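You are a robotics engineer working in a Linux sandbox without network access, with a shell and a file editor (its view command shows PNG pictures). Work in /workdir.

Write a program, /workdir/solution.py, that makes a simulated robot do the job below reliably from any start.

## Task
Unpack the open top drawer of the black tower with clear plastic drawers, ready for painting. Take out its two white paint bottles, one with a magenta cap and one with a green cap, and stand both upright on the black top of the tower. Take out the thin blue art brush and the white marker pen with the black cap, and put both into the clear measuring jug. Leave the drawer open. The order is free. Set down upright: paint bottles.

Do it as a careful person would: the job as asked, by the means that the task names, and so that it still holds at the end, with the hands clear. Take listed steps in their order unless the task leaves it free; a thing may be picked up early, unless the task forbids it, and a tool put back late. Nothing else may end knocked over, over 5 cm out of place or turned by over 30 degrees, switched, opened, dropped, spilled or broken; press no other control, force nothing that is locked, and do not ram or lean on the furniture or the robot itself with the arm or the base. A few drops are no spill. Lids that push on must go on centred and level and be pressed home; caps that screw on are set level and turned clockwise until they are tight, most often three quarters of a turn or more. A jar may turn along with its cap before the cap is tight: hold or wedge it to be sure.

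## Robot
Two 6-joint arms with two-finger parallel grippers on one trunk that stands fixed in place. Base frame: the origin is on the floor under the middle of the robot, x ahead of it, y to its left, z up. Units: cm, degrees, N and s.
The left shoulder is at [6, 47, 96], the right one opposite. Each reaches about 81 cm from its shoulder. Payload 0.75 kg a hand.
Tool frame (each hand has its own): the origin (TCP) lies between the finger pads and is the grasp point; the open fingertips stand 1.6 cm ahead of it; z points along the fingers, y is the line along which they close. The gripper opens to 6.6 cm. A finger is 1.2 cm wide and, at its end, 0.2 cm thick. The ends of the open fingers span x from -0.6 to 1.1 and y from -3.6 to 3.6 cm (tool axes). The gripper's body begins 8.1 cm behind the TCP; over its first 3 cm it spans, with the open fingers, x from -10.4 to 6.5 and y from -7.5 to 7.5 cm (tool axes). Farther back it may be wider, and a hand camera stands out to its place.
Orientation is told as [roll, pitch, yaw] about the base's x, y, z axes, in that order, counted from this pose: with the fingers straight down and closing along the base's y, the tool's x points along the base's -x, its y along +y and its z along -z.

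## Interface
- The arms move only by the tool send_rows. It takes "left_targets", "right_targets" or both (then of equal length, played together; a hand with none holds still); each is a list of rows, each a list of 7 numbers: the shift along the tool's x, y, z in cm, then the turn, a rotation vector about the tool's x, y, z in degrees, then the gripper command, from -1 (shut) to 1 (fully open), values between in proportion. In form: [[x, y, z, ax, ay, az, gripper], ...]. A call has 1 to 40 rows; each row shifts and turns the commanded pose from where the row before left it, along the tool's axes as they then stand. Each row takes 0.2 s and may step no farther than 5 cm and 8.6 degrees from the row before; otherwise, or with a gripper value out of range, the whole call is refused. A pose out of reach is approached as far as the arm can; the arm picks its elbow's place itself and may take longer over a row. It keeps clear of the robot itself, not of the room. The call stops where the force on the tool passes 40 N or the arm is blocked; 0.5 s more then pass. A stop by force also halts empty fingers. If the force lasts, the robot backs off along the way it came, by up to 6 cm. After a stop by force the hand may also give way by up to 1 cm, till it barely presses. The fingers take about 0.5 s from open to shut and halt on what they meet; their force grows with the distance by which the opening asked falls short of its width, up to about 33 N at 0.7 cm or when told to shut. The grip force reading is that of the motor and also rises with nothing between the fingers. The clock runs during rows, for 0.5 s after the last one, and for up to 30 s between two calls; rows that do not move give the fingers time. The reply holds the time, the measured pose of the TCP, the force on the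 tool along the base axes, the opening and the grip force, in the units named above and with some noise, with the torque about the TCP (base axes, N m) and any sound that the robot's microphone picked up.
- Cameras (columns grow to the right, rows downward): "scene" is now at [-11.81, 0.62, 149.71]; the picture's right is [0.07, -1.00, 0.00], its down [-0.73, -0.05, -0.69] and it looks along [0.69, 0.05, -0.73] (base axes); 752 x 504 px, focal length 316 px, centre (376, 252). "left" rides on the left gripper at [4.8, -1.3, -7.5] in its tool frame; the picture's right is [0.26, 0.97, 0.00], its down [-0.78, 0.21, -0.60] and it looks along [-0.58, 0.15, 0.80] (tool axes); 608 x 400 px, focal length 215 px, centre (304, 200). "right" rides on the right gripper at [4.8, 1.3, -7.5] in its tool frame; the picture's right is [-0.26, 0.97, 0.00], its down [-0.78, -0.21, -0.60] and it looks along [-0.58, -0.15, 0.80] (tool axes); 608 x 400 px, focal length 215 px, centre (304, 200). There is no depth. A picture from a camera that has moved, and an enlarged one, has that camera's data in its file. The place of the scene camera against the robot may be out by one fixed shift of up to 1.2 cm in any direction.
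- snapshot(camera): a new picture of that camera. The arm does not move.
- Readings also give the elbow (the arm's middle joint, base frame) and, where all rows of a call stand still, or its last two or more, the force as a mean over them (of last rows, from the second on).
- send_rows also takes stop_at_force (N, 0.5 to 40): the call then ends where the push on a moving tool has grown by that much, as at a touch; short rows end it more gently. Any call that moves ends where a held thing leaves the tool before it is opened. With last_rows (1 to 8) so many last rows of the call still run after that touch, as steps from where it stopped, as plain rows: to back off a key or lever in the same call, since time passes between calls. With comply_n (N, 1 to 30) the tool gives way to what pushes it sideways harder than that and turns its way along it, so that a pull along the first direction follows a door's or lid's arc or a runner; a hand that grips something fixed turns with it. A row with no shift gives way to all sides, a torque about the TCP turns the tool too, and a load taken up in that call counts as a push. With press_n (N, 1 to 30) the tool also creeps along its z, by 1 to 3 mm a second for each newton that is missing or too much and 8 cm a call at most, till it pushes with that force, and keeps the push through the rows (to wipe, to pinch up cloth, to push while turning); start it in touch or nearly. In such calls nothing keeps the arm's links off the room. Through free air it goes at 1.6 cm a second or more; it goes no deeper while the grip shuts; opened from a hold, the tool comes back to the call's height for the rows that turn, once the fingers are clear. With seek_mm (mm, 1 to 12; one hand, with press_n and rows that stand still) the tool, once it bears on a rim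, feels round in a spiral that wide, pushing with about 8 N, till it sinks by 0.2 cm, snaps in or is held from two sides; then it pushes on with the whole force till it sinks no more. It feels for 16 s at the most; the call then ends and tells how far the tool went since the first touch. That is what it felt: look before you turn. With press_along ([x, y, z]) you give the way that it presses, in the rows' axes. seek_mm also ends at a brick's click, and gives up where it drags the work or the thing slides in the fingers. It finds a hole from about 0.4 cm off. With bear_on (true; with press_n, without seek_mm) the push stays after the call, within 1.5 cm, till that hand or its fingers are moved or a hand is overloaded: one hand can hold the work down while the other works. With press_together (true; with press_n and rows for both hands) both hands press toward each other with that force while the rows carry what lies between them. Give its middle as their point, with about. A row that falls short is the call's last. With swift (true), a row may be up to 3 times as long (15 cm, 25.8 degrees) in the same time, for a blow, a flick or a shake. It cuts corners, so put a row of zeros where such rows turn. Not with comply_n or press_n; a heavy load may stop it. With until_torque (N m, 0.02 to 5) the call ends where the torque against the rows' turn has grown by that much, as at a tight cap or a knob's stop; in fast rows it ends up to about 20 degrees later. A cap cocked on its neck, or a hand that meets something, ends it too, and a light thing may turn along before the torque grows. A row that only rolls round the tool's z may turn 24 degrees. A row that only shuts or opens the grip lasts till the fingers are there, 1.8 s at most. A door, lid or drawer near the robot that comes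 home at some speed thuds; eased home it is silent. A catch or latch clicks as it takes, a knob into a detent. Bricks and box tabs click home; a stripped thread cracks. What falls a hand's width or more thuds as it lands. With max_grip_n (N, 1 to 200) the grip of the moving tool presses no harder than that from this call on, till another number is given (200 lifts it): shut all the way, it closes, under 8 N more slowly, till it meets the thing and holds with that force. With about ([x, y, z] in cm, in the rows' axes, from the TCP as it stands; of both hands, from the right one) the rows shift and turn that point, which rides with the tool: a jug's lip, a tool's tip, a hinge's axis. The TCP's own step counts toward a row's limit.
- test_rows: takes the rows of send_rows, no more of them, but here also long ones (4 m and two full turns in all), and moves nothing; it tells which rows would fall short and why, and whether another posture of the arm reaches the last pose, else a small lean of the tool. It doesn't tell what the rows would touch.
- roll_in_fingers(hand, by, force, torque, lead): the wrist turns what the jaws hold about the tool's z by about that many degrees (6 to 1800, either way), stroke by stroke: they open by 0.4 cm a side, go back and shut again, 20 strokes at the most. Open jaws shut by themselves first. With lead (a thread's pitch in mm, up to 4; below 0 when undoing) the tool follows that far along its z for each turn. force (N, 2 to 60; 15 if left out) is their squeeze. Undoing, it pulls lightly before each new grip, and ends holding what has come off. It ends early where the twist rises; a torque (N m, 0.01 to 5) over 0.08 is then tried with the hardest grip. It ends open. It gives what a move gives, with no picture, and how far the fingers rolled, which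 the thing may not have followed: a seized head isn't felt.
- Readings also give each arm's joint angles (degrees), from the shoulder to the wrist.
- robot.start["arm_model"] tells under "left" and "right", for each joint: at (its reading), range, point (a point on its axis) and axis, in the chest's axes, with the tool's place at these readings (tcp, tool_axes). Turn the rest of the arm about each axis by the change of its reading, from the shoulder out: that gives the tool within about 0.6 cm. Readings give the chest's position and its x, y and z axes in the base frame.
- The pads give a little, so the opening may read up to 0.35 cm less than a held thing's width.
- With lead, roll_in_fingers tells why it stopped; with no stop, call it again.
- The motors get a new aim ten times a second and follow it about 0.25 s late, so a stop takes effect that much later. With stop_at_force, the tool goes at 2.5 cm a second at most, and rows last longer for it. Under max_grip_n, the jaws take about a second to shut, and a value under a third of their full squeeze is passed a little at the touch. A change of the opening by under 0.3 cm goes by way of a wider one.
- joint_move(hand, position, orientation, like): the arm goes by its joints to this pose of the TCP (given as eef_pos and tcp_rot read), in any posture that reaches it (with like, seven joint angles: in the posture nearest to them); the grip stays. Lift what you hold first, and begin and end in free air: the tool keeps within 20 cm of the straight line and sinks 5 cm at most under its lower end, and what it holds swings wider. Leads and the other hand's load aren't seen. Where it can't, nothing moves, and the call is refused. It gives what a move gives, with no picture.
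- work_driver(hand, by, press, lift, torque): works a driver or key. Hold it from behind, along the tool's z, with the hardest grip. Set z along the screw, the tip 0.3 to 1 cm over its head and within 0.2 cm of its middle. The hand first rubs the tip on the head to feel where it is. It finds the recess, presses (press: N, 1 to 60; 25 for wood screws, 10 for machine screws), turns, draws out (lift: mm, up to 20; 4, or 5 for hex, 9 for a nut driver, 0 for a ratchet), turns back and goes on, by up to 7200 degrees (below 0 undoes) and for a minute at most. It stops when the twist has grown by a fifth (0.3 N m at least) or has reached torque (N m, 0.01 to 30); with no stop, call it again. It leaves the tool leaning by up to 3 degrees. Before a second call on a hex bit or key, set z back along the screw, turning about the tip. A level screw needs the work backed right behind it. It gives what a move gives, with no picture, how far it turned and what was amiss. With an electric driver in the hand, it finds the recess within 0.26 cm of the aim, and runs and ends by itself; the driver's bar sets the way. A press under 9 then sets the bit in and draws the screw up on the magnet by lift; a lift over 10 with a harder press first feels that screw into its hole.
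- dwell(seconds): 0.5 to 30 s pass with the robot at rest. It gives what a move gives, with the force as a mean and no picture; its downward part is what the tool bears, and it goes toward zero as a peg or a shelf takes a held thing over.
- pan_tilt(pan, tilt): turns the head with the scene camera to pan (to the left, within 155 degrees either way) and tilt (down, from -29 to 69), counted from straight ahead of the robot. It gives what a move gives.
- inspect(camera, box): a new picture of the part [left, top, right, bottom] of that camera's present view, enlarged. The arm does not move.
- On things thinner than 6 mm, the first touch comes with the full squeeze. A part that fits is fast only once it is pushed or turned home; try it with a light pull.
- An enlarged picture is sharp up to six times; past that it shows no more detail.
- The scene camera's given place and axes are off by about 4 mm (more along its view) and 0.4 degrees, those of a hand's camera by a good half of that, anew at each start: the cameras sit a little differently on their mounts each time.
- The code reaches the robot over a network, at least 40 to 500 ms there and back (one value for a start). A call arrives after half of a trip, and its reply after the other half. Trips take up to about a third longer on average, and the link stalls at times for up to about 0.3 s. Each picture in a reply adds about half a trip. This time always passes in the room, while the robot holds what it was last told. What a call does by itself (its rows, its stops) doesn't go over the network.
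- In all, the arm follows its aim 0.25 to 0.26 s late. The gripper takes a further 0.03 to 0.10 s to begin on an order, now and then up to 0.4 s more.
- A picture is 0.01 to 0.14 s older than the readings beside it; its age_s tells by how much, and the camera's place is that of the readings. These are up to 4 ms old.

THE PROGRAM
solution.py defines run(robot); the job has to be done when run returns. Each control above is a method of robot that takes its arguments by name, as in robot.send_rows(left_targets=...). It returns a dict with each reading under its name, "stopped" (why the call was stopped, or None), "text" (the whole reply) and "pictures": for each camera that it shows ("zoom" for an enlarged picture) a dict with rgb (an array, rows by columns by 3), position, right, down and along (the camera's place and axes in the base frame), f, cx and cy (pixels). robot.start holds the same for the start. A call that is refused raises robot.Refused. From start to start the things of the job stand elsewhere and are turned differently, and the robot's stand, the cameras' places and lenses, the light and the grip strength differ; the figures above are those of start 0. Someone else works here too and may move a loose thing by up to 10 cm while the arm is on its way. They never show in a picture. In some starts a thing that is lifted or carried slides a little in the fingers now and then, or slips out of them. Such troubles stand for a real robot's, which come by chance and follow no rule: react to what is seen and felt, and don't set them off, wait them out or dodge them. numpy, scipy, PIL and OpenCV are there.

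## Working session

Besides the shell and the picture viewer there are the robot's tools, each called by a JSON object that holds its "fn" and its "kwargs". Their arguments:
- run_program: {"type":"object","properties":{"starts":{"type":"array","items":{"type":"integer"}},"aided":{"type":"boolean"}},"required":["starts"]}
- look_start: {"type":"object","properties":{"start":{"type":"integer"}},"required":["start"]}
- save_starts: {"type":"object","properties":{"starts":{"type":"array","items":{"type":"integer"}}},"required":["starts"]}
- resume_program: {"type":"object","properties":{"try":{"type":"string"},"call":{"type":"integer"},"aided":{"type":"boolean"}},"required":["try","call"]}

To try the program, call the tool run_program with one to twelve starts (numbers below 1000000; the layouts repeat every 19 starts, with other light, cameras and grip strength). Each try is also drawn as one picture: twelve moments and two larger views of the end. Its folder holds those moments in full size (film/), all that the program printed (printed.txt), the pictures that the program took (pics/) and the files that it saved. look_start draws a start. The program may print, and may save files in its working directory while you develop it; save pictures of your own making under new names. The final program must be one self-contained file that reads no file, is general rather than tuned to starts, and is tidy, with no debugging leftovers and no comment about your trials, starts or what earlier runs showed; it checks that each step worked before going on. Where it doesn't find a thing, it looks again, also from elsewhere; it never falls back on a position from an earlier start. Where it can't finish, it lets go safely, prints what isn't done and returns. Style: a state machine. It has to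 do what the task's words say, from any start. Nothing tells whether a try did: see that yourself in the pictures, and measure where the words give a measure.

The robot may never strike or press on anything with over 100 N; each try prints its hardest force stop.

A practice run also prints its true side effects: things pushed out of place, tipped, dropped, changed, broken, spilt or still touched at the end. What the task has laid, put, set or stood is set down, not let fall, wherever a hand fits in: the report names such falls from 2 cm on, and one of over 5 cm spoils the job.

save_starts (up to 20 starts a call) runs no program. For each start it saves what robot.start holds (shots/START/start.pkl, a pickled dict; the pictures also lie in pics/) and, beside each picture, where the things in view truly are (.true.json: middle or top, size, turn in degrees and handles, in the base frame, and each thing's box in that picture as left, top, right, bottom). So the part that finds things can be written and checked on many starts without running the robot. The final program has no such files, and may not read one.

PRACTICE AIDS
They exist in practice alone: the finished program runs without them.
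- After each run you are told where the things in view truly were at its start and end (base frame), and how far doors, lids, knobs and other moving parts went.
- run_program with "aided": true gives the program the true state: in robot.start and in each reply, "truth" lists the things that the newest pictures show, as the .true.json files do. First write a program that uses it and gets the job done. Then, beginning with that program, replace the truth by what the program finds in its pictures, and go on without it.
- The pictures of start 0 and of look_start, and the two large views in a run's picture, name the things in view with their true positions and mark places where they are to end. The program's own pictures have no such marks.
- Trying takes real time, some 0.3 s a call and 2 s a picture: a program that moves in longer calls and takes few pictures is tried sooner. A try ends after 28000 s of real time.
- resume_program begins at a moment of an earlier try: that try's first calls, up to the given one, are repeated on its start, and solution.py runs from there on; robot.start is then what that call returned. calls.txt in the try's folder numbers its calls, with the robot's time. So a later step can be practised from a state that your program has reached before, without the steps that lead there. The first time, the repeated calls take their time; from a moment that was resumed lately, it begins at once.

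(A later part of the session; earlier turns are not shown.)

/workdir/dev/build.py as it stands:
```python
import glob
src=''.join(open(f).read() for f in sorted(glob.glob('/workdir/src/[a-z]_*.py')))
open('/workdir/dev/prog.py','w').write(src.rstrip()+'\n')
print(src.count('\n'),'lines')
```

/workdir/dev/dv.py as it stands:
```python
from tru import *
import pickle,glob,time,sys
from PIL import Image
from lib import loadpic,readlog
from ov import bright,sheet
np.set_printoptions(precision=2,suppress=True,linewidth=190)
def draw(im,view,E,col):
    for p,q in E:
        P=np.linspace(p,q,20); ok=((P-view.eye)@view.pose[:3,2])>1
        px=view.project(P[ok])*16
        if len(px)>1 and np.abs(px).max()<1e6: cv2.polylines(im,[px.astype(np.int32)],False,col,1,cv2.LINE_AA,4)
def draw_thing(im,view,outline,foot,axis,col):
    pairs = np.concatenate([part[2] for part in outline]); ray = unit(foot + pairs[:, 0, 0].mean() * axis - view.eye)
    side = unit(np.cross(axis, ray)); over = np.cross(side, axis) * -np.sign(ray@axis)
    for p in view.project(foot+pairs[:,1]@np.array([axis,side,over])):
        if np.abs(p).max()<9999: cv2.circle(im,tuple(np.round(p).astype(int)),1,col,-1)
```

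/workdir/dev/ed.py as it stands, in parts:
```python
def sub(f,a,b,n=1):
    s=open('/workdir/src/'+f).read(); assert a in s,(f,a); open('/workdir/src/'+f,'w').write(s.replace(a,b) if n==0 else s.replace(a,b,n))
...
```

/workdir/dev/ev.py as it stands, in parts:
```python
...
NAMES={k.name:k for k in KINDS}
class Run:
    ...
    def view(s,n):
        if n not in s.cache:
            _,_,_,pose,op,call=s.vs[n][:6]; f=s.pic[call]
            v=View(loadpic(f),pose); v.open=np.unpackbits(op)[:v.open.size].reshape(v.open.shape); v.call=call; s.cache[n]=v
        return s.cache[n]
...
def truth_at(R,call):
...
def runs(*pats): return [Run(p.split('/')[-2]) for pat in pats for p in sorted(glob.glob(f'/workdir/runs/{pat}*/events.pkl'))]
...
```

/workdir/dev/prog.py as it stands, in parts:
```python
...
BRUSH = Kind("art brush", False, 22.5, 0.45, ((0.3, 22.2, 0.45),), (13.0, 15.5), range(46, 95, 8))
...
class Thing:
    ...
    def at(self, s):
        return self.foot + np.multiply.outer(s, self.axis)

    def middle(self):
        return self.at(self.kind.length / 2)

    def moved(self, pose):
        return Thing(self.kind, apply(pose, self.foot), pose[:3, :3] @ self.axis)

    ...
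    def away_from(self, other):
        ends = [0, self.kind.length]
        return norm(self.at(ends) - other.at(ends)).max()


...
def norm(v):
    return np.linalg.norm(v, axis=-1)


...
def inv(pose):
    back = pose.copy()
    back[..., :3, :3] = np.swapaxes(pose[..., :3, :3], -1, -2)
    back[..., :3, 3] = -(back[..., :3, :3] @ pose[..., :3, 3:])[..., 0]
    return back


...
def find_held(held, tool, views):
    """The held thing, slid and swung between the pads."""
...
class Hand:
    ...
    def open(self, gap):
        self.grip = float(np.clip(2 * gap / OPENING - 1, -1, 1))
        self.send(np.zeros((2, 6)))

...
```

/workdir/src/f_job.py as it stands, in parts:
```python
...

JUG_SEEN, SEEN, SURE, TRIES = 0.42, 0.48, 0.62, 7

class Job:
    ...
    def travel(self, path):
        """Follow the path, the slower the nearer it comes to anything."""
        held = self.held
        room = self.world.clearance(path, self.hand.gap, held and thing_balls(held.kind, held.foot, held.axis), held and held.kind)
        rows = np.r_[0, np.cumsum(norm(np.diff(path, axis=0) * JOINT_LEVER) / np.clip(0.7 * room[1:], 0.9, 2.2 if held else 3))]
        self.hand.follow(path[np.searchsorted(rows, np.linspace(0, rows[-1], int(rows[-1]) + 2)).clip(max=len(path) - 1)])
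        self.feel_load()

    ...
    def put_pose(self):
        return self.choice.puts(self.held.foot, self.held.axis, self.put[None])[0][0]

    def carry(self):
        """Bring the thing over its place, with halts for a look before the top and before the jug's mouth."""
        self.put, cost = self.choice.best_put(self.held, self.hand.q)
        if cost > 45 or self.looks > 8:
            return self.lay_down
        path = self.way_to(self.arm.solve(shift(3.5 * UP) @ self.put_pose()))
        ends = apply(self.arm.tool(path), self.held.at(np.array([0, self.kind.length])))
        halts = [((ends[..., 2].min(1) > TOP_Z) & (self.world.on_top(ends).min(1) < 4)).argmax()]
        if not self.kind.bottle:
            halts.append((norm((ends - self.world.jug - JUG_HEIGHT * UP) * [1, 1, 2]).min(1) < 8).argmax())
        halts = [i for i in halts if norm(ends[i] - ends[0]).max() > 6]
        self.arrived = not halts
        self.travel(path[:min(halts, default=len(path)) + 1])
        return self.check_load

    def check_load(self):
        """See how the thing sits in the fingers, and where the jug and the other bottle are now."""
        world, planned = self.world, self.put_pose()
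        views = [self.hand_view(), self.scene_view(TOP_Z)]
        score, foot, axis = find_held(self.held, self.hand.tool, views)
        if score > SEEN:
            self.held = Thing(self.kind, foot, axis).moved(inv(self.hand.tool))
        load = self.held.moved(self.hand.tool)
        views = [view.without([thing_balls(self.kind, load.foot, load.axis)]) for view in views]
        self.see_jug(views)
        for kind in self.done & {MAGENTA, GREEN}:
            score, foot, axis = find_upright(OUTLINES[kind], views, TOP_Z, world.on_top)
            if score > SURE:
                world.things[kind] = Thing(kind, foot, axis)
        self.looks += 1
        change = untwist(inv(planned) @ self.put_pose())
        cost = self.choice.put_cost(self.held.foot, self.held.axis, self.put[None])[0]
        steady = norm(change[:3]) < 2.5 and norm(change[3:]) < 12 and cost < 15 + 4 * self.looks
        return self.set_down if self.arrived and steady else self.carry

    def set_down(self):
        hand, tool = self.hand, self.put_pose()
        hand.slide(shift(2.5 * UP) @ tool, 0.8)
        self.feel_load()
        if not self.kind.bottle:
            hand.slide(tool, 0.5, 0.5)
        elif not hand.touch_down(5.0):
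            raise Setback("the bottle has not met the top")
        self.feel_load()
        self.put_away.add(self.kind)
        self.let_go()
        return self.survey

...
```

```bash
cd /workdir/dev; grep -h "find_held\|find_jug\|== set_down\|== check_load" ../runs/012_start*/trace.txt | awk '/== check_load/{k=$4; printf "\n%s ", k} /find_held/{for(i=1;i<=NF;i++) if($i ~ /\]$/){printf "held %s ", $(i+1); break}} /find_jug/{for(i=3;i<=NF;i++) if($i ~ /\]$/){printf "jug %s ", $(i+1); break}} /== set_down/{printf "SET "}' | grep -v "^$" | awk '{print}' | sed 's/held \[[0-9]*,//' | cut -c1-60 | sort | awk '{printf "%s | ", $0; if(NR%4==0) print ""}'
```

```text
art held find_held jug 0.36 SET jug 0.28 jug 0.29 jug 0.28 j | art held find_held jug 0.43  | art held find_held jug 0.43 SET jug 0.66 jug 0.92 jug 0.82  | art held find_held jug 0.46  | 
art held find_held jug 0.48  | art held find_held jug 0.48  | art held find_held jug 0.48 SET jug 0.69 jug 0.91 jug 0.89  | art held find_held jug 0.49  | 
art held find_held jug 0.49 SET jug 0.71 jug 0.88 jug 0.80  | art held find_held jug 0.52  | art held find_held jug 0.52  | art held find_held jug 0.52  | 
art held find_held jug 0.54  | art held find_held jug 0.55 SET jug 0.90 jug 1.00 jug 0.92  | art held find_held jug 0.59  | art held find_held jug 0.60 SET jug 0.68 jug 0.91 jug 0.85  | 
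art held find_held jug 0.61  | art held find_held jug 0.62 SET jug 0.72 jug 0.91 jug 0.91  | art held find_held jug 0.64  | art held find_held jug 0.69 SET jug 0.81 jug 0.90 jug 0.82  | 
art held find_held jug 0.72 SET jug 0.89 jug 0.89 jug 0.87  | art held find_held jug 0.73 SET jug 0.87 jug 0.88 jug 0.80  | art held find_held jug 0.74  | art held find_held jug 0.75  | 
art held find_held jug 0.75 SET jug 0.88 jug 0.93 jug 0.86  | art held find_held jug 0.76  | art held find_held jug 0.76 SET jug 0.87  | art held find_held jug 0.77  | 
art held find_held jug 0.77  | art held find_held jug 0.77  | art held find_held jug 0.77  | art held find_held jug 0.78  | 
art held find_held jug 0.78  | art held find_held jug 0.79  | art held find_held jug 0.79  | art held find_held jug 0.79  | 
green held find_held jug 0.27 SET jug 0.75  | green held find_held jug 0.28 SET jug 0.73  | green held find_held jug 0.30 SET jug 0.68  | green held find_held jug 0.36 SET jug 0.81  | 
green held find_held jug 0.40  | green held find_held jug 0.51  | green held find_held jug 0.59 SET jug 0.71  | green held find_held jug 0.61  | 
green held find_held jug 0.63  | green held find_held jug 0.65 SET jug 0.71  | green held find_held jug 0.66  | green held find_held jug 0.69  | 
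green held find_held jug 0.72  | green held find_held jug 0.73  | green held find_held jug 0.73 SET jug 0.80  | green held find_held jug 0.75 SET jug 0.84  | 
green held find_held jug 0.76  | green held find_held jug 0.76 SET jug 0.83  | green held find_held jug 0.77  | green held find_held jug 0.77 SET  | 
green held find_held jug 0.77 SET  | green held find_held jug 0.77 SET jug 0.94 jug 0.90  | green held find_held jug 0.78  | green held find_held jug 0.78  | 
green held find_held jug 0.78 SET jug 0.84  | green held find_held jug 0.78 SET jug 0.89  | jug 0.88 jug 0.82  | magenta held find_held jug 0.26  | 
magenta held find_held jug 0.29 SET jug 0.81 jug 0.79  | magenta held find_held jug 0.33 SET jug 0.67  | magenta held find_held jug 0.39 SET jug 0.72  | magenta held find_held jug 0.44  | 
magenta held find_held jug 0.50  | magenta held find_held jug 0.59  | magenta held find_held jug 0.73 SET jug 0.79  | magenta held find_held jug 0.75  | 
magenta held find_held jug 0.75 SET jug 0.83  | magenta held find_held jug 0.76  | magenta held find_held jug 0.77  | magenta held find_held jug 0.77  | 
magenta held find_held jug 0.77 SET jug 0.85  | magenta held find_held jug 0.77 SET jug 0.85  | magenta held find_held jug 0.78  | magenta held find_held jug 0.78  | 
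magenta held find_held jug 0.78 SET jug 0.83  | magenta held find_held jug 0.78 SET jug 0.88  | magenta held find_held jug 0.78 SET jug 0.89  | magenta held find_held jug 0.80 SET jug 0.87 jug 0.90  | 
magenta held find_held jug 0.84  | magenta held find_held jug 0.84  | magenta held find_held jug 0.85 SET jug 0.93  | marker held find_held jug 0.36 SET jug 0.74  | 
marker held find_held jug 0.45  | marker held find_held jug 0.47 SET jug 0.68  | marker held find_held jug 0.48 SET jug 0.71  | marker held find_held jug 0.49 SET jug 0.69  | 
marker held find_held jug 0.51  | marker held find_held jug 0.51 SET jug 0.69  | marker held find_held jug 0.52  | marker held find_held jug 0.52  | 
marker held find_held jug 0.52  | marker held find_held jug 0.55  | marker held find_held jug 0.57  | marker held find_held jug 0.60  | 
marker held find_held jug 0.61 SET jug 0.80  | marker held find_held jug 0.61 SET jug 0.89  | marker held find_held jug 0.62 SET jug 0.82  | marker held find_held jug 0.63  | 
marker held find_held jug 0.64 SET jug 0.84  | marker held find_held jug 0.64 SET jug 0.89  | marker held find_held jug 0.65  | marker held find_held jug 0.66  | 
marker held find_held jug 0.66  | marker held find_held jug 0.69  | marker held find_held jug 0.71 SET jug 0.84  | marker held find_held jug 0.73  | 
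marker held find_held jug 0.74  | marker held find_held jug 0.74 SET jug 0.89 jug 0.85 jug 0.8 | marker held find_held jug 0.76  | marker held find_held jug 0.77  | 
marker held find_held jug 0.77  | marker held find_held jug 0.78  | marker held find_held jug 0.78  | marker held find_held jug 0.79  | 
marker held find_held jug 0.79  | marker held find_held jug 0.80  | marker held find_held jug 0.80  | marker held find_held jug 0.82  | 
```

```bash
cd /workdir/dev; cat > t_held2.py <<'E'
from ev import *
import prog
np.set_printoptions(precision=1,suppress=True,linewidth=170)
res={}
for R in runs(*sys.argv[1:]):
    for i,e in enumerate(R.ev):
        if e[1]!='find' or e[2]!='find_held': continue
        k=NAMES[e[3]]
        if k.bottle: continue
        vs=[R.view(n) for n in e[4]]; T=truth_at(R,e[0])[0].get(k)
        st=[s for s in R.ev[:i] if s[1]=='state'][-1]; nx=[s for s in R.ev[i:] if s[1]=='state'][0]
        if T is None or T.n<e[0]-1: continue
        H=Thing(k,*st[7]); r=find_held(H,nx[8],vs); f=Thing(k,r[1],r[2]); b=H.moved(nx[8])
        er=lambda f: norm(f.middle()-T.middle()) if (k is BRUSH or not T.sure) else f.away_from(T)
        low=b.at(np.array([0,k.length]))[:,2].min()
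        res.setdefault(k.name,[]).append((r[0],er(f),er(b),f.away_from(b),low,R.start,e[0]))
pickle.dump(res,open('/tmp/held_%s.pkl'%sys.argv[1],'wb'))
for k,x in res.items():
    print(k)
    for r in sorted(x): print('   score %.2f err %.1f prior err %.1f moved %.1f low %.0f start %d call %d'%r)
E
python3 t_held2.py 011 012_start[789] 012_start20 012_start10 > /tmp/o1 2>&1 & python3 t_held2.py 012_start1[1-7] > /tmp/o2 2>&1; wait; cat /tmp/o1 /tmp/o2
```

```text
marker pen
   score 0.40 err 4.4 prior err 0.8 moved 4.3 low 107 start 5 call 83
   score 0.47 err 1.8 prior err 1.3 moved 0.6 low 95 start 10 call 82
   score 0.48 err 1.0 prior err 0.6 moved 1.1 low 106 start 7 call 78
   score 0.48 err 1.0 prior err 1.6 moved 0.8 low 106 start 20 call 120
   score 0.52 err 0.5 prior err 0.5 moved 0.6 low 95 start 9 call 83
   score 0.53 err 1.8 prior err 1.8 moved 0.2 low 93 start 20 call 117
   score 0.54 err 0.5 prior err 0.9 moved 0.9 low 95 start 20 call 123
   score 0.55 err 0.4 prior err 1.0 moved 1.0 low 106 start 9 call 80
   score 0.56 err 0.8 prior err 0.9 moved 1.1 low 95 start 8 call 82
   score 0.56 err 0.4 prior err 0.8 moved 0.9 low 95 start 5 call 86
   score 0.56 err 0.7 prior err 0.8 moved 0.2 low 96 start 7 call 81
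   score 0.56 err 0.5 prior err 0.5 moved 0.1 low 95 start 10 call 88
   score 0.58 err 3.0 prior err 1.6 moved 3.5 low 87 start 5 call 79
   score 0.59 err 0.4 prior err 0.8 moved 0.6 low 96 start 6 call 74
   score 0.60 err 0.7 prior err 1.4 moved 1.5 low 88 start 6 call 68
   score 0.61 err 0.6 prior err 1.1 moved 1.3 low 106 start 8 call 79
   score 0.61 err 1.6 prior err 1.1 moved 2.0 low 88 start 10 call 79
   score 0.62 err 0.5 prior err 0.6 moved 0.5 low 90 start 7 call 75
   score 0.63 err 0.4 prior err 1.1 moved 0.8 low 106 start 10 call 85
   score 0.64 err 0.6 prior err 0.6 moved 1.0 low 88 start 9 call 77
   score 0.66 err 0.9 prior err 0.9 moved 1.6 low 88 start 8 call 76
   score 0.66 err 0.5 prior err 0.5 moved 0.3 low 107 start 6 call 71
art brush
   score 0.46 err 0.7 prior err 2.7 moved 9.1 low 88 start 7 call 102
   score 0.47 err 0.8 prior err 0.7 moved 0.5 low 88 start 9 call 106
   score 0.49 err 0.2 prior err 0.8 moved 1.4 low 89 start 10 call 111
   score 0.50 err 0.4 prior err 0.7 moved 1.6 low 88 start 5 call 112
   score 0.53 err 0.6 prior err 0.8 moved 0.5 low 106 start 20 call 151
   score 0.54 err 0.2 prior err 2.4 moved 6.4 low 106 start 7 call 105
   score 0.54 err 0.6 prior err 0.6 moved 0.2 low 91 start 20 call 148
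   score 0.56 err 0.4 prior err 0.5 moved 0.5 low 93 start 20 call 154
   score 0.56 err 0.2 prior err 0.1 moved 0.4 low 93 start 7 call 108
   score 0.57 err 0.3 prior err 0.4 moved 0.3 low 94 start 5 call 118
   score 0.58 err 0.3 prior err 0.4 moved 0.1 low 93 start 8 call 111
   score 0.59 err 0.3 prior err 0.5 moved 0.3 low 105 start 5 call 115
   score 0.62 err 0.3 prior err 0.1 moved 0.9 low 93 start 9 call 112
   score 0.62 err 0.3 prior err 0.4 moved 0.3 low 89 start 8 call 105
   score 0.64 err 0.3 prior err 0.6 moved 0.5 low 105 start 9 call 109
   score 0.66 err 0.2 prior err 0.6 moved 0.8 low 106 start 8 call 108
   score 0.67 err 0.7 prior err 1.3 moved 0.8 low 88 start 6 call 95
   score 0.68 err 0.2 prior err 0.4 moved 0.3 low 106 start 6 call 98
   score 0.68 err 0.6 prior err 0.7 moved 0.6 low 93 start 10 call 117
   score 0.69 err 0.5 prior err 0.4 moved 1.5 low 106 start 10 call 114
   score 0.72 err 0.2 prior err 0.5 moved 0.5 low 94 start 6 call 101
marker pen
   score 0.41 err 2.1 prior err 1.8 moved 0.5 low 106 start 11 call 81
   score 0.49 err 1.1 prior err 1.1 moved 0.2 low 106 start 13 call 79
   score 0.49 err 1.4 prior err 1.4 moved 1.1 low 92 start 12 call 79
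   score 0.49 err 0.8 prior err 1.6 moved 1.1 low 90 start 11 call 78
   score 0.52 err 0.6 prior err 0.3 moved 0.6 low 106 start 16 call 92
   score 0.54 err 0.7 prior err 0.6 moved 0.2 low 106 start 15 call 81
   score 0.54 err 0.4 prior err 0.5 moved 0.4 low 95 start 13 call 82
   score 0.55 err 0.4 prior err 0.7 moved 0.4 low 95 start 15 call 84
   score 0.57 err 0.3 prior err 0.8 moved 0.8 low 96 start 17 call 91
   score 0.58 err 1.2 prior err 2.0 moved 2.0 low 87 start 14 call 75
   score 0.58 err 0.6 prior err 0.8 moved 0.4 low 96 start 14 call 81
   score 0.58 err 0.5 prior err 0.5 moved 0.1 low 95 start 16 call 95
   score 0.59 err 0.7 prior err 1.5 moved 0.8 low 107 start 12 call 83
   score 0.60 err 0.7 prior err 1.0 moved 0.4 low 95 start 12 call 86
   score 0.62 err 0.6 prior err 0.8 moved 0.2 low 107 start 14 call 78
   score 0.63 err 1.0 prior err 0.8 moved 0.7 low 88 start 13 call 76
   score 0.63 err 0.9 prior err 1.8 moved 1.8 low 88 start 17 call 84
   score 0.63 err 1.0 prior err 0.7 moved 0.4 low 106 start 17 call 87
   score 0.65 err 0.3 prior err 1.1 moved 1.1 low 88 start 16 call 89
   score 0.67 err 0.5 prior err 1.6 moved 1.2 low 95 start 11 call 84
   score 0.67 err 0.9 prior err 1.1 moved 1.6 low 93 start 15 call 78
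art brush
   score 0.42 err 1.0 prior err 2.4 moved 8.2 low 94 start 16 call 124
   score 0.52 err 0.6 prior err 0.5 moved 0.3 low 91 start 16 call 118
   score 0.53 err 0.2 prior err 0.5 moved 1.2 low 88 start 14 call 104
   score 0.54 err 0.4 prior err 0.2 moved 0.6 low 105 start 14 call 107
   score 0.54 err 0.7 prior err 0.7 moved 0.6 low 88 start 15 call 104
   score 0.55 err 0.7 prior err 0.4 moved 1.2 low 88 start 17 call 115
   score 0.55 err 0.9 prior err 0.6 moved 0.4 low 94 start 14 call 110
   score 0.55 err 0.7 prior err 0.6 moved 0.4 low 88 start 12 call 112
   score 0.59 err 0.7 prior err 1.0 moved 2.0 low 106 start 16 call 121
   score 0.60 err 0.2 prior err 0.2 moved 0.3 low 89 start 11 call 132
   score 0.62 err 0.8 prior err 1.2 moved 0.6 low 91 start 13 call 108
   score 0.63 err 0.8 prior err 0.6 moved 0.8 low 106 start 12 call 115
   score 0.67 err 0.6 prior err 0.5 moved 0.2 low 93 start 11 call 138
   score 0.68 err 0.8 prior err 0.8 moved 0.1 low 93 start 12 call 118
   score 0.70 err 0.3 prior err 0.5 moved 0.7 low 106 start 17 call 118
   score 0.71 err 0.3 prior err 0.2 moved 0.6 low 106 start 11 call 135
   score 0.71 err 0.3 prior err 0.3 moved 0.1 low 93 start 15 call 110
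   score 0.72 err 0.6 prior err 0.3 moved 0.5 low 93 start 17 call 121
   score 0.73 err 0.5 prior err 0.8 moved 0.6 low 106 start 13 call 111
   score 0.73 err 0.4 prior err 0.3 moved 0.3 low 106 start 15 call 107
   score 0.74 err 0.5 prior err 0.4 moved 0.3 low 94 start 13 call 114
```

```bash
cd /workdir/dev; cat > /tmp/e.py <<'E'
import sys; sys.path.insert(0,'/workdir/dev')
from ed import *
f='f_job.py'
sub(f,"JUG_SEEN, SEEN, SURE, TRIES = 0.42, 0.48, 0.62, 7","JUG_SEEN, HELD_SEEN, SEEN, SURE, TRIES = 0.42, 0.44, 0.48, 0.62, 7")
sub(f,"np.clip(0.7 * room[1:], 0.9, 2.2 if held else 3)","np.clip(0.55 * room[1:], 0.8, 2.2 if held else 3)")
sub(f,"""        self.arrived = not halts
        self.travel(path[:min(halts, default=len(path)) + 1])
""","""        self.arrived, self.way_in = not halts, path[:min(halts, default=len(path)) + 1]
        self.travel(self.way_in)
""")
sub(f,"""        world, planned = self.world, self.put_pose()
""","""        world, planned, before = self.world, self.put_pose(), self.held
""")
sub(f,"""        if score > SEEN:
            self.held = Thing(self.kind, foot, axis).moved(inv(self.hand.tool))
        load =""","""        if score > HELD_SEEN:
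            self.held = Thing(self.kind, foot, axis).moved(inv(self.hand.tool))
        self.looks += 1
        upset = score <= HELD_SEEN or self.held.away_from(before) > 3
        if upset and self.arrived and not self.kind.bottle and self.looks < 6:
            return self.withdraw
        load =""")
sub(f,"""        self.looks += 1
        change =""","""        change =""")
sub(f,"""    def set_down(self):""","""    def withdraw(self):
        \"\"\"The stick may have met something in the jug: take it out again by the way it went in.\"\"\"
        self.arrived = False
        self.travel(self.way_in[::-1])
        return self.check_load

    def set_down(self):""")
E
cat ed.py; python3 /tmp/e.py && python3 build.py; cat ../solution.py
```

```text
def sub(f,a,b,n=1):
    s=open('/workdir/src/'+f).read(); assert a in s,(f,a); open('/workdir/src/'+f,'w').write(s.replace(a,b) if n==0 else s.replace(a,b,n))
def between(f,a,b,new):
    s=open('/workdir/src/'+f).read(); i=s.index(a); j=s.index(b,i) if b else len(s); open('/workdir/src/'+f,'w').write(s[:i]+new+s[j:])
1468 lines
import sys
sys.path.insert(0,'/workdir/dev')
import wrap
def run(robot):
    wrap.go(robot)
```

{"fn": "run_program", "kwargs": {"starts": [16,18,21,26,30,31,32,33,35,36,39,45], "aided": true}}

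```text
start 16: the program ran to its end; ended at 308 s after 119 calls; force stops 0; side effects: none; picture: runs/013_start16/film.png
truly, at the start (base frame, cm): magenta paint bottle middle [38.5, 7.2, 73.9], turned 10.0 degrees; plastic drawer tower top top [66.0, -2.3, 88.0], turned -135.0 degrees; sea green paint bottle middle [46.7, 37.1, 73.9], turned -157.0 degrees; art brush middle [52.8, 14.0, 67.0], turned 151.0 degrees; measuring jug middle [64.6, 12.3, 95.2], turned -152.0 degrees; marker pen middle [34.7, 20.5, 67.5], turned 135.0 degrees; lid middle [38.5, 7.2, 80.8], turned 10.0 degrees
truly, at the end (base frame, cm): magenta paint bottle middle [48.7, -2.7, 95.4], turned 50.0 degrees; sea green paint bottle middle [53.8, 3.2, 95.4], turned 85.0 degrees; art brush middle [68.0, 13.9, 97.7], turned -4.0 degrees; measuring jug middle [64.6, 12.3, 95.2], turned -152.0 degrees; marker pen middle [67.4, 11.8, 95.1], turned 61.0 degrees; lid middle [53.8, 3.2, 102.2], turned 85.0 degrees; lid middle [48.7, -2.7, 102.2], turned 50.0 degrees; marker cap middle [65.8, 13.5, 90.6], turned 61.0 degrees; tower's top drawer middle [45.7, 17.9, 72.9], slid to 27.85 (shut 0.0, open 30.4)
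truly, parts that move: tower's top drawer slides from 0 (shut) to 304 (open) mm: 280 at the start, 278.5 to 280 on the way, 278.5 at the end; tower's second drawer slides from 0 (shut) to 304 (open) mm: 0 at the start, 0 to 0 on the way, 0 at the end
All four things are in their places.

start 18: the program ran to its end; ended at 398 s after 153 calls; force stops 0; side effects: none; picture: runs/013_start18/film.png
truly, at the start (base frame, cm): magenta paint bottle middle [42.5, 12.9, 73.9], turned 63.0 degrees; plastic drawer tower top top [66.0, -2.3, 88.0], turned -135.0 degrees; sea green paint bottle middle [54.3, 22.8, 73.9], turned -60.0 degrees; art brush middle [40.6, 5.4, 67.0], turned 127.0 degrees; measuring jug middle [50.7, -0.9, 95.2], turned -60.0 degrees; marker pen middle [34.7, 20.5, 67.5], turned 135.0 degrees; lid middle [42.5, 12.9, 80.8], turned 63.0 degrees
truly, at the end (base frame, cm): magenta paint bottle middle [63.7, 12.2, 95.4], turned 99.0 degrees; plastic drawer tower top top [66.0, -2.3, 88.0], turned -135.0 degrees; sea green paint bottle middle [66.8, 19.0, 95.4], turned -116.0 degrees; art brush middle [50.4, -1.5, 97.7], turned -68.0 degrees; measuring jug middle [50.8, -0.9, 95.2], turned -59.0 degrees; marker pen middle [51.6, -1.1, 95.1], turned 55.0 degrees; lid middle [63.7, 12.2, 102.2], turned 99.0 degrees; lid middle [66.8, 19.0, 102.2], turned -116.0 degrees; marker cap middle [49.3, -0.4, 90.6], turned 55.0 degrees; tower's top drawer middle [46.0, 17.6, 72.9], slid to 27.41 (shut 0.0, open 30.4)
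truly, parts that move: tower's top drawer slides from 0 (shut) to 304 (open) mm: 280 at the start, 274.1 to 280 on the way, 274.1 at the end; tower's second drawer slides from 0 (shut) to 304 (open) mm: 0 at the start, 0 to 0 on the way, 0 at the end
take: the green paint bottle has left the fingers
survey: stopped in row 1 (left hand): the held thing left the tool; the commanded pose is now the measured one
carry: stopped in row 11 (left hand): the held thing left the tool; the commanded pose is now the measured one
All four things are in their places.

start 21: the program ran to its end; ended at 327 s after 123 calls; force stops 0; side effects: none; picture: runs/013_start21/film.png
truly, at the start (base frame, cm): magenta paint bottle middle [42.9, 5.9, 73.9], turned -29.0 degrees; sea green paint bottle middle [42.4, 35.3, 73.9], turned 2.0 degrees; art brush middle [54.0, 14.2, 67.0], turned 108.0 degrees; measuring jug middle [50.4, 0.2, 95.2], turned -121.0 degrees; marker pen middle [34.7, 20.5, 67.5], turned 135.0 degrees; lid middle [42.4, 35.3, 80.8], turned 2.0 degrees
truly, at the end (base frame, cm): magenta paint bottle middle [64.4, 12.1, 95.4], turned -16.0 degrees; sea green paint bottle middle [66.1, 19.3, 95.4], turned -142.0 degrees; art brush middle [51.1, -0.5, 97.7], turned -80.0 degrees; measuring jug middle [50.5, 0.1, 95.2], turned -121.0 degrees; marker pen middle [52.0, -0.3, 95.1], turned 20.0 degrees; lid middle [66.1, 19.3, 102.2], turned -142.0 degrees; lid middle [64.4, 12.1, 102.2], turned -16.0 degrees; marker cap middle [50.8, 1.7, 90.6], turned 20.0 degrees; tower's top drawer middle [46.0, 17.6, 72.9], slid to 27.43 (shut 0.0, open 30.4)
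truly, parts that move: tower's top drawer slides from 0 (shut) to 304 (open) mm: 280 at the start, 274.3 to 280.1 on the way, 274.3 at the end; tower's second drawer slides from 0 (shut) to 304 (open) mm: 0 at the start, 0 to 0 on the way, 0 at the end
All four things are in their places.

start 26: the program ran to its end; ended at 410 s after 134 calls; force stops 0; side effects: tower drawer4 was changed; picture: runs/013_start26/film.png
truly, at the start (base frame, cm): magenta paint bottle middle [42.1, 2.3, 73.9], turned 123.0 degrees; plastic drawer tower top top [66.0, -2.3, 88.0], turned -135.0 degrees; sea green paint bottle middle [54.4, 30.8, 73.9], turned 19.0 degrees; art brush middle [48.4, 18.0, 67.0], turned -87.0 degrees; measuring jug middle [56.7, 1.9, 95.2], turned 161.0 degrees; marker pen middle [34.7, 20.5, 67.5], turned 135.0 degrees
truly, at the end (base frame, cm): magenta paint bottle middle [66.3, 14.2, 95.4], turned 157.0 degrees; sea green paint bottle middle [47.1, -2.7, 95.4], turned -44.0 degrees; art brush middle [56.8, 3.4, 97.7], turned -24.0 degrees; measuring jug middle [56.7, 1.9, 95.2], turned 162.0 degrees; marker pen middle [60.5, 0.5, 95.0], turned 29.0 degrees; lid middle [47.1, -2.7, 102.2], turned -44.0 degrees; lid middle [66.3, 14.2, 102.2], turned 157.0 degrees; tower's top drawer middle [46.9, 16.8, 72.9], slid to 26.18 (shut 0.0, open 30.4); marker cap middle [58.0, 1.1, 90.6], turned 29.0 degrees
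truly, parts that move: tower's top drawer slides from 0 (shut) to 304 (open) mm: 280 at the start, 261.8 to 280.3 on the way, 261.8 at the end; tower's second drawer slides from 0 (shut) to 304 (open) mm: 0 at the start, 0 to 0 on the way, 0 at the end
carry: stopped in row 8 (left hand): the held thing left the tool; the commanded pose is now the measured one
All four things are in their places.

start 30: the program ran to its end; ended at 457 s after 128 calls; force stops 0; side effects: tower drawer4 was changed; picture: runs/013_start30/film.png
truly, at the start (base frame, cm): magenta paint bottle middle [38.0, 12.1, 73.9], turned 89.0 degrees; sea green paint bottle middle [45.0, 28.6, 73.9], turned 74.0 degrees; art brush middle [58.5, 14.3, 67.0], turned -111.0 degrees; measuring jug middle [53.1, -1.9, 95.2], turned 6.0 degrees; marker pen middle [34.7, 20.5, 67.5], turned 135.0 degrees; lid middle [38.0, 12.1, 80.8], turned 89.0 degrees; lid middle [45.0, 28.6, 80.8], turned 74.0 degrees
truly, at the end (base frame, cm): magenta paint bottle middle [62.8, 11.7, 95.4], turned 140.0 degrees; plastic drawer tower top top [66.0, -2.3, 88.0], turned -135.0 degrees; sea green paint bottle middle [65.6, 19.5, 95.4], turned -27.0 degrees; art brush middle [60.7, 12.4, 66.9], turned -118.0 degrees; measuring jug middle [53.2, -1.9, 95.2], turned 6.0 degrees; marker pen middle [52.8, -3.8, 95.1], turned 25.0 degrees; lid middle [65.6, 19.5, 102.2], turned -27.0 degrees; lid middle [62.8, 11.7, 102.2], turned 140.0 degrees; tower's top drawer middle [44.8, 18.8, 72.9], slid to 29.13 (shut 0.0, open 30.4); marker cap middle [51.4, -1.9, 90.6], turned 25.0 degrees
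truly, parts that move: tower's top drawer slides from 0 (shut) to 304 (open) mm: 280 at the start, 279.9 to 291.3 on the way, 291.3 at the end; tower's second drawer slides from 0 (shut) to 304 (open) mm: 0 at the start, 0 to 0 on the way, 0 at the end; tower's third drawer slides from 0 (shut) to 304 (open) mm: 0 at the start, 0 to 0 on the way, 0 at the end
take: the fingers have missed the art brush
approach: no grasp with room for the hand
approach: no grasp with room for the hand
approach: no grasp with room for the hand
approach: no grasp with room for the hand
approach: no grasp with room for the hand
approach: no grasp with room for the hand
Not done: art brush

start 31: the program ran to its end; ended at 360 s after 128 calls; force stops 0; side effects: none; picture: runs/013_start31/film.png
truly, at the start (base frame, cm): magenta paint bottle middle [42.4, 7.1, 73.9], turned -70.0 degrees; plastic drawer tower top top [66.0, -2.3, 88.0], turned -135.0 degrees; sea green paint bottle middle [56.4, 24.0, 73.9], turned 175.0 degrees; art brush middle [58.0, 14.9, 67.0], turned 38.0 degrees; measuring jug middle [60.0, 3.3, 95.2], turned -143.0 degrees; marker pen middle [34.7, 20.5, 67.5], turned 135.0 degrees; lid middle [42.4, 7.1, 80.8], turned -70.0 degrees
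truly, at the end (base frame, cm): magenta paint bottle middle [47.7, -2.8, 95.4], turned -73.0 degrees; plastic drawer tower top top [66.0, -2.3, 88.0], turned -135.0 degrees; sea green paint bottle middle [66.7, 16.2, 95.4], turned 112.0 degrees; art brush middle [58.9, 7.0, 98.7], turned -32.0 degrees; measuring jug middle [60.0, 3.3, 95.2], turned -143.0 degrees; marker pen middle [61.6, 2.1, 95.1], turned 33.0 degrees; lid middle [66.7, 16.2, 102.2], turned 112.0 degrees; tower's top drawer middle [46.0, 17.6, 72.9], slid to 27.43 (shut 0.0, open 30.4); lid middle [47.7, -2.8, 102.2], turned -73.0 degrees; marker cap middle [60.7, 4.2, 90.6], turned 33.0 degrees
truly, parts that move: tower's top drawer slides from 0 (shut) to 304 (open) mm: 280 at the start, 274.3 to 280.6 on the way, 274.3 at the end; tower's second drawer slides from 0 (shut) to 304 (open) mm: 0 at the start, 0 to 0 on the way, 0 at the end; tower's third drawer slides from 0 (shut) to 304 (open) mm: 0 at the start, 0 to 0 on the way, 0 at the end
All four things are in their places.

start 32: the program ran to its end; ended at 337 s after 124 calls; force stops 0; side effects: none; picture: runs/013_start32/film.png
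truly, at the start (base frame, cm): magenta paint bottle middle [40.2, 4.8, 73.9], turned 74.0 degrees; plastic drawer tower top top [66.0, -2.3, 88.0], turned -135.0 degrees; sea green paint bottle middle [54.2, 30.1, 73.9], turned -57.0 degrees; art brush middle [58.1, 15.2, 67.0], turned 66.0 degrees; measuring jug middle [51.9, -1.3, 95.2], turned -100.0 degrees; marker pen middle [34.7, 20.5, 67.5], turned 135.0 degrees; lid middle [40.2, 4.8, 80.8], turned 74.0 degrees
truly, at the end (base frame, cm): magenta paint bottle middle [65.1, 11.6, 95.4], turned 119.0 degrees; plastic drawer tower top top [66.0, -2.3, 88.0], turned -135.0 degrees; sea green paint bottle middle [57.6, 10.6, 95.4], turned -167.0 degrees; art brush middle [53.8, -0.6, 97.8], turned -17.0 degrees; measuring jug middle [51.9, -1.3, 95.2], turned -100.0 degrees; marker pen middle [53.1, -0.1, 94.3], turned 58.0 degrees; lid middle [57.6, 10.6, 102.2], turned -167.0 degrees; lid middle [65.1, 11.6, 102.2], turned 119.0 degrees; tower's top drawer middle [45.8, 17.8, 72.9], slid to 27.72 (shut 0.0, open 30.4); marker cap middle [49.9, -1.4, 90.6], turned 58.0 degrees
truly, parts that move: tower's top drawer slides from 0 (shut) to 304 (open) mm: 280 at the start, 277.2 to 280 on the way, 277.2 at the end; tower's second drawer slides from 0 (shut) to 304 (open) mm: 0 at the start, 0 to 0 on the way, 0 at the end; tower's third drawer slides from 0 (shut) to 304 (open) mm: 0 at the start, 0 to 0 on the way, 0 at the end
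All four things are in their places.

start 33: the program ran to its end; ended at 295 s after 122 calls; force stops 0; side effects: none; picture: runs/013_start33/film.png
truly, at the start (base frame, cm): magenta paint bottle middle [32.4, 10.1, 73.9], turned 51.0 degrees; sea green paint bottle middle [44.0, 36.3, 73.9], turned -154.0 degrees; art brush middle [49.4, 10.0, 67.0], turned 82.0 degrees; measuring jug middle [55.8, -0.3, 95.2], turned -68.0 degrees; marker pen middle [34.7, 20.5, 67.5], turned 135.0 degrees; lid middle [32.4, 10.1, 80.8], turned 51.0 degrees
truly, at the end (base frame, cm): magenta paint bottle middle [64.0, 12.8, 95.4], turned 145.0 degrees; plastic drawer tower top top [66.0, -2.3, 88.0], turned -135.0 degrees; sea green paint bottle middle [44.3, -2.9, 95.4], turned 76.0 degrees; art brush middle [53.8, 4.3, 98.1], turned 166.0 degrees; measuring jug middle [55.8, -0.3, 95.2], turned -68.0 degrees; marker pen middle [56.7, 0.0, 95.0], turned 49.0 degrees; lid middle [44.3, -2.9, 102.2], turned 76.0 degrees; lid middle [64.0, 12.8, 102.2], turned 145.0 degrees; marker cap middle [54.6, 1.3, 90.6], turned 49.0 degrees; tower's top drawer middle [46.0, 17.7, 72.9], slid to 27.45 (shut 0.0, open 30.4)
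truly, parts that move: tower's top drawer slides from 0 (shut) to 304 (open) mm: 280 at the start, 274.5 to 280.5 on the way, 274.5 at the end; tower's second drawer slides from 0 (shut) to 304 (open) mm: 0 at the start, 0 to 0 on the way, 0 at the end
All four things are in their places.

start 35: the program ran to its end; ended at 318 s after 119 calls; force stops 0; side effects: none; picture: runs/013_start35/film.png
truly, at the start (base frame, cm): magenta paint bottle middle [38.5, 7.2, 73.9], turned 10.0 degrees; plastic drawer tower top top [66.0, -2.3, 88.0], turned -135.0 degrees; sea green paint bottle middle [46.7, 37.1, 73.9], turned -157.0 degrees; art brush middle [52.8, 14.0, 67.0], turned 151.0 degrees; measuring jug middle [64.6, 12.3, 95.2], turned -152.0 degrees; marker pen middle [34.7, 20.5, 67.5], turned 135.0 degrees; lid middle [38.5, 7.2, 80.8], turned 10.0 degrees
truly, at the end (base frame, cm): magenta paint bottle middle [48.5, -2.3, 95.4], turned 50.0 degrees; sea green paint bottle middle [53.3, 4.0, 95.4], turned 86.0 degrees; art brush middle [67.4, 11.9, 97.8], turned -54.0 degrees; measuring jug middle [64.6, 12.3, 95.2], turned -152.0 degrees; marker pen middle [67.8, 12.4, 95.1], turned 64.0 degrees; lid middle [53.3, 4.0, 102.2], turned 86.0 degrees; marker cap middle [65.5, 13.0, 90.6], turned 64.0 degrees; tower's top drawer middle [45.8, 17.9, 72.9], slid to 27.74 (shut 0.0, open 30.4); lid middle [48.5, -2.4, 102.2], turned 50.0 degrees
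truly, parts that move: tower's top drawer slides from 0 (shut) to 304 (open) mm: 280 at the start, 277.4 to 280 on the way, 277.4 at the end; tower's second drawer slides from 0 (shut) to 304 (open) mm: 0 at the start, 0 to 0 on the way, 0 at the end
All four things are in their places.

start 36: the program ran to its end; ended at 606 s after 216 calls; force stops 0; side effects: tower drawer4 was changed; picture: runs/013_start36/film.png
truly, at the start (base frame, cm): magenta paint bottle middle [35.8, 6.4, 73.9], turned -33.0 degrees; sea green paint bottle middle [47.0, 19.4, 73.9], turned 11.0 degrees; art brush middle [57.8, 13.5, 67.0], turned -154.0 degrees; measuring jug middle [56.5, 2.6, 95.2], turned 174.0 degrees; marker pen middle [34.7, 20.5, 67.5], turned 135.0 degrees; lid middle [35.8, 6.4, 80.8], turned -33.0 degrees; lid middle [47.0, 19.4, 80.8], turned 11.0 degrees
truly, at the end (base frame, cm): magenta paint bottle middle [65.3, 15.0, 95.4], turned 56.0 degrees; plastic drawer tower top top [66.0, -2.3, 88.0], turned -135.0 degrees; sea green paint bottle middle [47.9, -4.7, 95.4], turned -49.0 degrees; art brush middle [59.4, 1.2, 97.8], turned -53.0 degrees; measuring jug middle [56.5, 2.6, 95.2], turned 174.0 degrees; marker pen middle [58.0, 0.6, 95.0], turned 26.0 degrees; lid middle [65.3, 15.0, 102.2], turned 56.0 degrees; lid middle [47.9, -4.7, 102.2], turned -49.0 degrees; marker cap middle [58.3, 3.0, 90.5], turned 26.0 degrees; tower's top drawer middle [46.4, 17.2, 72.9], slid to 26.82 (shut 0.0, open 30.4)
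truly, parts that move: tower's top drawer slides from 0 (shut) to 304 (open) mm: 280 at the start, 264.1 to 280 on the way, 268.2 at the end; tower's second drawer slides from 0 (shut) to 304 (open) mm: 0 at the start, 0 to 0 on the way, 0 at the end; tower's third drawer slides from 0 (shut) to 304 (open) mm: 0 at the start, 0 to 0 on the way, 0 at the end
carry: stopped in row 9 (left hand): the held thing left the tool; the commanded pose is now the measured one
take: stopped in row 5 (left hand): the held thing left the tool; the commanded pose is now the measured one
carry: stopped in row 20 (left hand): the held thing left the tool; the commanded pose is now the measured one
carry: stopped in row 17 (left hand): the held thing left the tool; the commanded pose is now the measured one
take: the fingers have missed the art brush
All four things are in their places.

start 39: the program ran to its end; ended at 589 s after 198 calls; force stops 1, the hardest at 40 N; side effects: marker on the floor; marker/cap on the floor; tower drawer4 was changed; picture: runs/013_start39/film.png
truly, at the start (base frame, cm): magenta paint bottle middle [44.2, -28.7, 73.9], turned -67.0 degrees; plastic drawer tower top top [55.0, -48.3, 88.0], turned -180.0 degrees; sea green paint bottle middle [63.0, -22.3, 73.9], turned -117.0 degrees; art brush middle [55.5, -19.9, 67.0], turned 90.0 degrees; measuring jug middle [47.0, -41.8, 95.2], turned 8.0 degrees; marker pen middle [49.1, -10.0, 67.5], turned 90.0 degrees; lid middle [44.2, -28.7, 80.8], turned -67.0 degrees
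truly, at the end (base frame, cm): magenta paint bottle middle [66.7, -37.3, 95.4], turned 16.0 degrees; plastic drawer tower top top [55.0, -48.3, 88.0], turned -180.0 degrees; sea green paint bottle middle [43.8, -60.9, 95.4], turned -141.0 degrees; art brush middle [46.6, -43.6, 97.7], turned -61.0 degrees; measuring jug middle [47.0, -41.8, 95.2], turned 9.0 degrees; marker pen middle [21.4, 25.1, 0.9], turned 0.0 degrees
truly, parts that move: tower's top drawer slides from 0 (shut) to 304 (open) mm: 280 at the start, 280 to 290.5 on the way, 290.5 at the end; tower's second drawer slides from 0 (shut) to 304 (open) mm: 0 at the start, 0 to 0 on the way, 0 at the end
carry: stopped in row 8 (right hand): the held thing left the tool; the commanded pose is now the measured one
take: the green paint bottle has left the fingers
survey: stopped in row 1 (right hand): the held thing left the tool; the commanded pose is now the measured one
carry: stopped in row 10 (right hand): the held thing left the tool; the commanded pose is now the measured one
take: stopped in row 1 (right hand): the force on the tool passed its limit at 40 N (the readings are from after the stop); the commanded pose is now the measured one
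Not done: marker pen

start 45: the program ran to its end; ended at 329 s after 120 calls; force stops 0; side effects: tower drawer4 was changed; picture: runs/013_start45/film.png
truly, at the start (base frame, cm): magenta paint bottle middle [42.1, 2.3, 73.9], turned 123.0 degrees; sea green paint bottle middle [54.4, 30.8, 73.9], turned 19.0 degrees; art brush middle [48.4, 18.0, 67.0], turned -87.0 degrees; measuring jug middle [56.7, 1.9, 95.2], turned 161.0 degrees; marker pen middle [34.7, 20.5, 67.5], turned 135.0 degrees
truly, at the end (base frame, cm): magenta paint bottle middle [65.9, 13.7, 95.4], turned 159.0 degrees; plastic drawer tower top top [66.0, -2.3, 88.0], turned -135.0 degrees; sea green paint bottle middle [45.9, -2.3, 95.4], turned -66.0 degrees; art brush middle [60.5, 1.2, 97.3], turned 157.0 degrees; measuring jug middle [56.7, 1.9, 95.2], turned 161.0 degrees; marker pen middle [59.8, 0.1, 95.1], turned 30.0 degrees; lid middle [65.9, 13.7, 102.2], turned 159.0 degrees; lid middle [45.9, -2.3, 102.2], turned -66.0 degrees; tower's top drawer middle [46.3, 17.3, 72.9], slid to 26.95 (shut 0.0, open 30.4); marker cap middle [57.9, 1.5, 90.6], turned 30.0 degrees
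truly, parts that move: tower's top drawer slides from 0 (shut) to 304 (open) mm: 280 at the start, 269.5 to 280.3 on the way, 269.5 at the end; tower's second drawer slides from 0 (shut) to 304 (open) mm: 0 at the start, 0 to 0 on the way, 0 at the end
All four things are in their places.
```

```bash
cd /workdir/dev; cat lib.py | head -60; cat lg.py; python3 - <<'E'
from ev import *
R=Run('013_start45')
for n,_,_,r in R.log[:12]:
    for t in r.get('truth') or []:
        if 'drawer' in t['name']: print(n,t)
E
```

```text
import json, pickle, numpy as np, cv2
from scipy.spatial.transform import Rotation as Rot
from PIL import Image
R0=np.diag([-1.,1,-1])
def rpy2R(r): return Rot.from_euler('xyz',r,degrees=True).as_matrix()@R0
def R2rpy(R): return Rot.from_matrix(R@R0).as_euler('xyz',degrees=True)
def loadpic(p):
    d=json.load(open(p[:-4]+'.json')); d['rgb']=np.array(Image.open(p).convert('RGB')); return d
class Cam:
    def __init__(s,d):
        s.p=np.array(d['position'],float); M=np.array([d['right'],d['down'],d['along']],float).T
        u,_,vt=np.linalg.svd(M); s.R=u@vt; s.f=d['f']; s.c=np.array([d['cx'],d['cy']],float); s.rgb=d.get('rgb')
    def proj(s,P):
        q=(np.asarray(P,float)-s.p)@s.R
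        return q[...,:2]/q[...,2:]*s.f+s.c
    def ray(s,px):
        px=np.asarray(px,float); d=np.concatenate([(px-s.c)/s.f,np.ones(px.shape[:-1]+(1,))],-1)@s.R.T
        return d/np.linalg.norm(d,axis=-1,keepdims=True)
    def atz(s,px,z):
        d=s.ray(px); return s.p+d*((z-s.p[2])/d[...,2])[...,None]
    def moved(s,x):
        import copy; c=copy.copy(s); c.p=s.p+x[:3]; c.R=Rot.from_rotvec(np.radians(x[3:6])).as_matrix()@s.R; return c
def tower(start):
    o,a=(np.array([55,-48.3,0]),90) if start%19==1 else (np.array([66,-2.3,0]),135)
    R=Rot.from_euler('z',a,degrees=True).as_matrix()
    return o,R
def in_tower(cam,start):
    import copy; o,R=tower(start); c=copy.copy(cam); c.p=R.T@(cam.p-o); c.R=R.T@cam.R; return c
def Rx(a): return Rot.from_euler('x',a,degrees=True).as_matrix()
def Ry(a): return Rot.from_euler('y',a,degrees=True).as_matrix()
def Rz(a): return Rot.from_euler('z',a,degrees=True).as_matrix()
TOOL=np.array([[0,0,1],[0,1,0],[-1,0,0.]])
SH={'left':np.array([6,47,96.]),'right':np.array([6,-47,96.])}
SG={'left':np.array([-1,1,1,-1,1,-1.]),'right':np.ones(6)}
LO=np.array([-175,-104,2,-175,-105,-175.]);HI=np.array([175,70,178,175,126,175.])
def q_of(r,hand): return np.array(r[hand+'_joint angles'])[[0,1,3,4,5,6]]*SG[hand]
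def fk(hand,q):
    R1=Rz(q[0]); e=SH[hand]+R1@Ry(q[1])@np.array([5.955,0,30]); R3=R1@Ry(q[1]+q[2]-90); w=e+30*R3[:,0]
    R=R3@Rx(q[3])@Ry(q[4])@Rx(q[5])@TOOL
    return w+20*R[:,2],R,e,w
def ik(hand,p,R):
    w=p-20*R[:,2]-SH[hand]; a=np.degrees(np.arctan2(w[1],w[0])); r=np.hypot(w[0],w[1]); d=np.hypot(r,w[2]); L=np.hypot(5.955,30)
    if d>L+30: return None
    up=np.degrees(np.arctan2(w[2],r)+np.arccos((L*L+d*d-900)/(2*L*d)))
    fo=np.degrees(np.arctan2(w[2],r)-np.arccos((900+d*d-L*L)/(60*d)))
    q2=90-up-np.degrees(np.arctan2(5.955,30)); q4=-fo-q2+90
    e=Rot.from_matrix((Rz(a)@Ry(-fo)).T@R@TOOL.T).as_euler('XYX',degrees=True)
    q=np.array([a,q2,q4,*e])
    return q if (q>LO).all() and (q<HI).all() else None
def rows_to(p0,R0_,p1,R1,g,ds=3.,da=7.):
    rv=Rot.from_matrix(R0_.T@R1).as_rotvec(degrees=True)
    n=int(max(1,np.ceil(np.linalg.norm(p1-p0)/ds),np.ceil(np.linalg.norm(rv)/da)))
    out=[];R=R0_
    for i in range(n):
        out.append([*(R.T@(p1-p0)/n),*(rv/n),g]); R=R@Rot.from_rotvec(rv/n,degrees=True).as_matrix()
    return [[float(x) for x in r] for r in out]
def pose(r,hand): return np.array(r[hand+'_eef_pos']),rpy2R(r[hand+'_tcp_rot'])
class Rec:
    """Records every call and reply (without pixels) in log.pkl."""
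    def __init__(s,robot):
from ev import *
R=Run(sys.argv[1]); a,b=int(sys.argv[2]),int(sys.argv[3]); h='right' if R.start%19==1 else 'left'; arm=Arm(h,R.B)
for n,name,k,r in R.log:
    if a<=n<=b and name=='send_rows':
        rows=np.array(k[h+'_targets']); q=arm.joints(r); t=arm.tool(q); w=arm.chain(q)[1]; reach=norm(w[:3,3]-20*w[:3,2]-arm.shoulder[:3,3])
        print(n,'t%.0f'%r['time_s'],len(rows),'g%.2f'%rows[-1,6],'tcp',t[:3,3].round(2),'q',q.round(1),'reach %.1f'%reach,'F',np.array(r[h+'_force']),'w',r[h+'_grip_width'],(r['stopped'] or '')[:20],*[l for l in r['text'].split('\n') if 'sound' in l or 'heard' in l])
2 {'name': "tower's top drawer", 'centre': [45.6, 18.0, 72.9], 'handles': [[30.8, 32.9, 84.5]], 'moves': 'slides', 'axis': [-0.71, 0.71, 0.0], 'now': 28.0, 'shut_open': [0.0, 30.4]}
3 {'name': 'plastic drawer tower top', 'top': [66.0, -2.3, 88.0], 'size': [37.8, 37.8], 'yaw': -135.0}
3 {'name': "tower's top drawer", 'centre': [45.6, 18.0, 72.9], 'handles': [[30.8, 32.9, 84.5]], 'moves': 'slides', 'axis': [-0.71, 0.71, 0.0], 'now': 28.0, 'shut_open': [0.0, 30.4]}
4 {'name': 'plastic drawer tower top', 'top': [66.0, -2.3, 88.0], 'size': [37.8, 37.8], 'yaw': -135.0}
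5 {'name': 'plastic drawer tower top', 'top': [66.0, -2.3, 88.0], 'size': [37.8, 37.8], 'yaw': -135.0}
6 {'name': 'plastic drawer tower top', 'top': [66.0, -2.3, 88.0], 'size': [37.8, 37.8], 'yaw': -135.0}
7 {'name': 'plastic drawer tower top', 'top': [66.0, -2.3, 88.0], 'size': [37.8, 37.8], 'yaw': -135.0}
9 {'name': "tower's top drawer", 'centre': [45.6, 18.0, 72.9], 'handles': [[30.8, 32.9, 84.5]], 'moves': 'slides', 'axis': [-0.71, 0.71, 0.0], 'now': 28.0, 'shut_open': [0.0, 30.4]}
10 {'name': "tower's top drawer", 'centre': [45.6, 18.0, 72.9], 'handles': [[30.8, 32.9, 84.5]], 'moves': 'slides', 'axis': [-0.71, 0.71, 0.0], 'now': 28.0, 'shut_open': [0.0, 30.4]}
11 {'name': "tower's top drawer", 'centre': [45.6, 18.0, 72.9], 'handles': [[30.8, 32.9, 84.5]], 'moves': 'slides', 'axis': [-0.71, 0.71, 0.0], 'now': 28.0, 'shut_open': [0.0, 30.4]}
```

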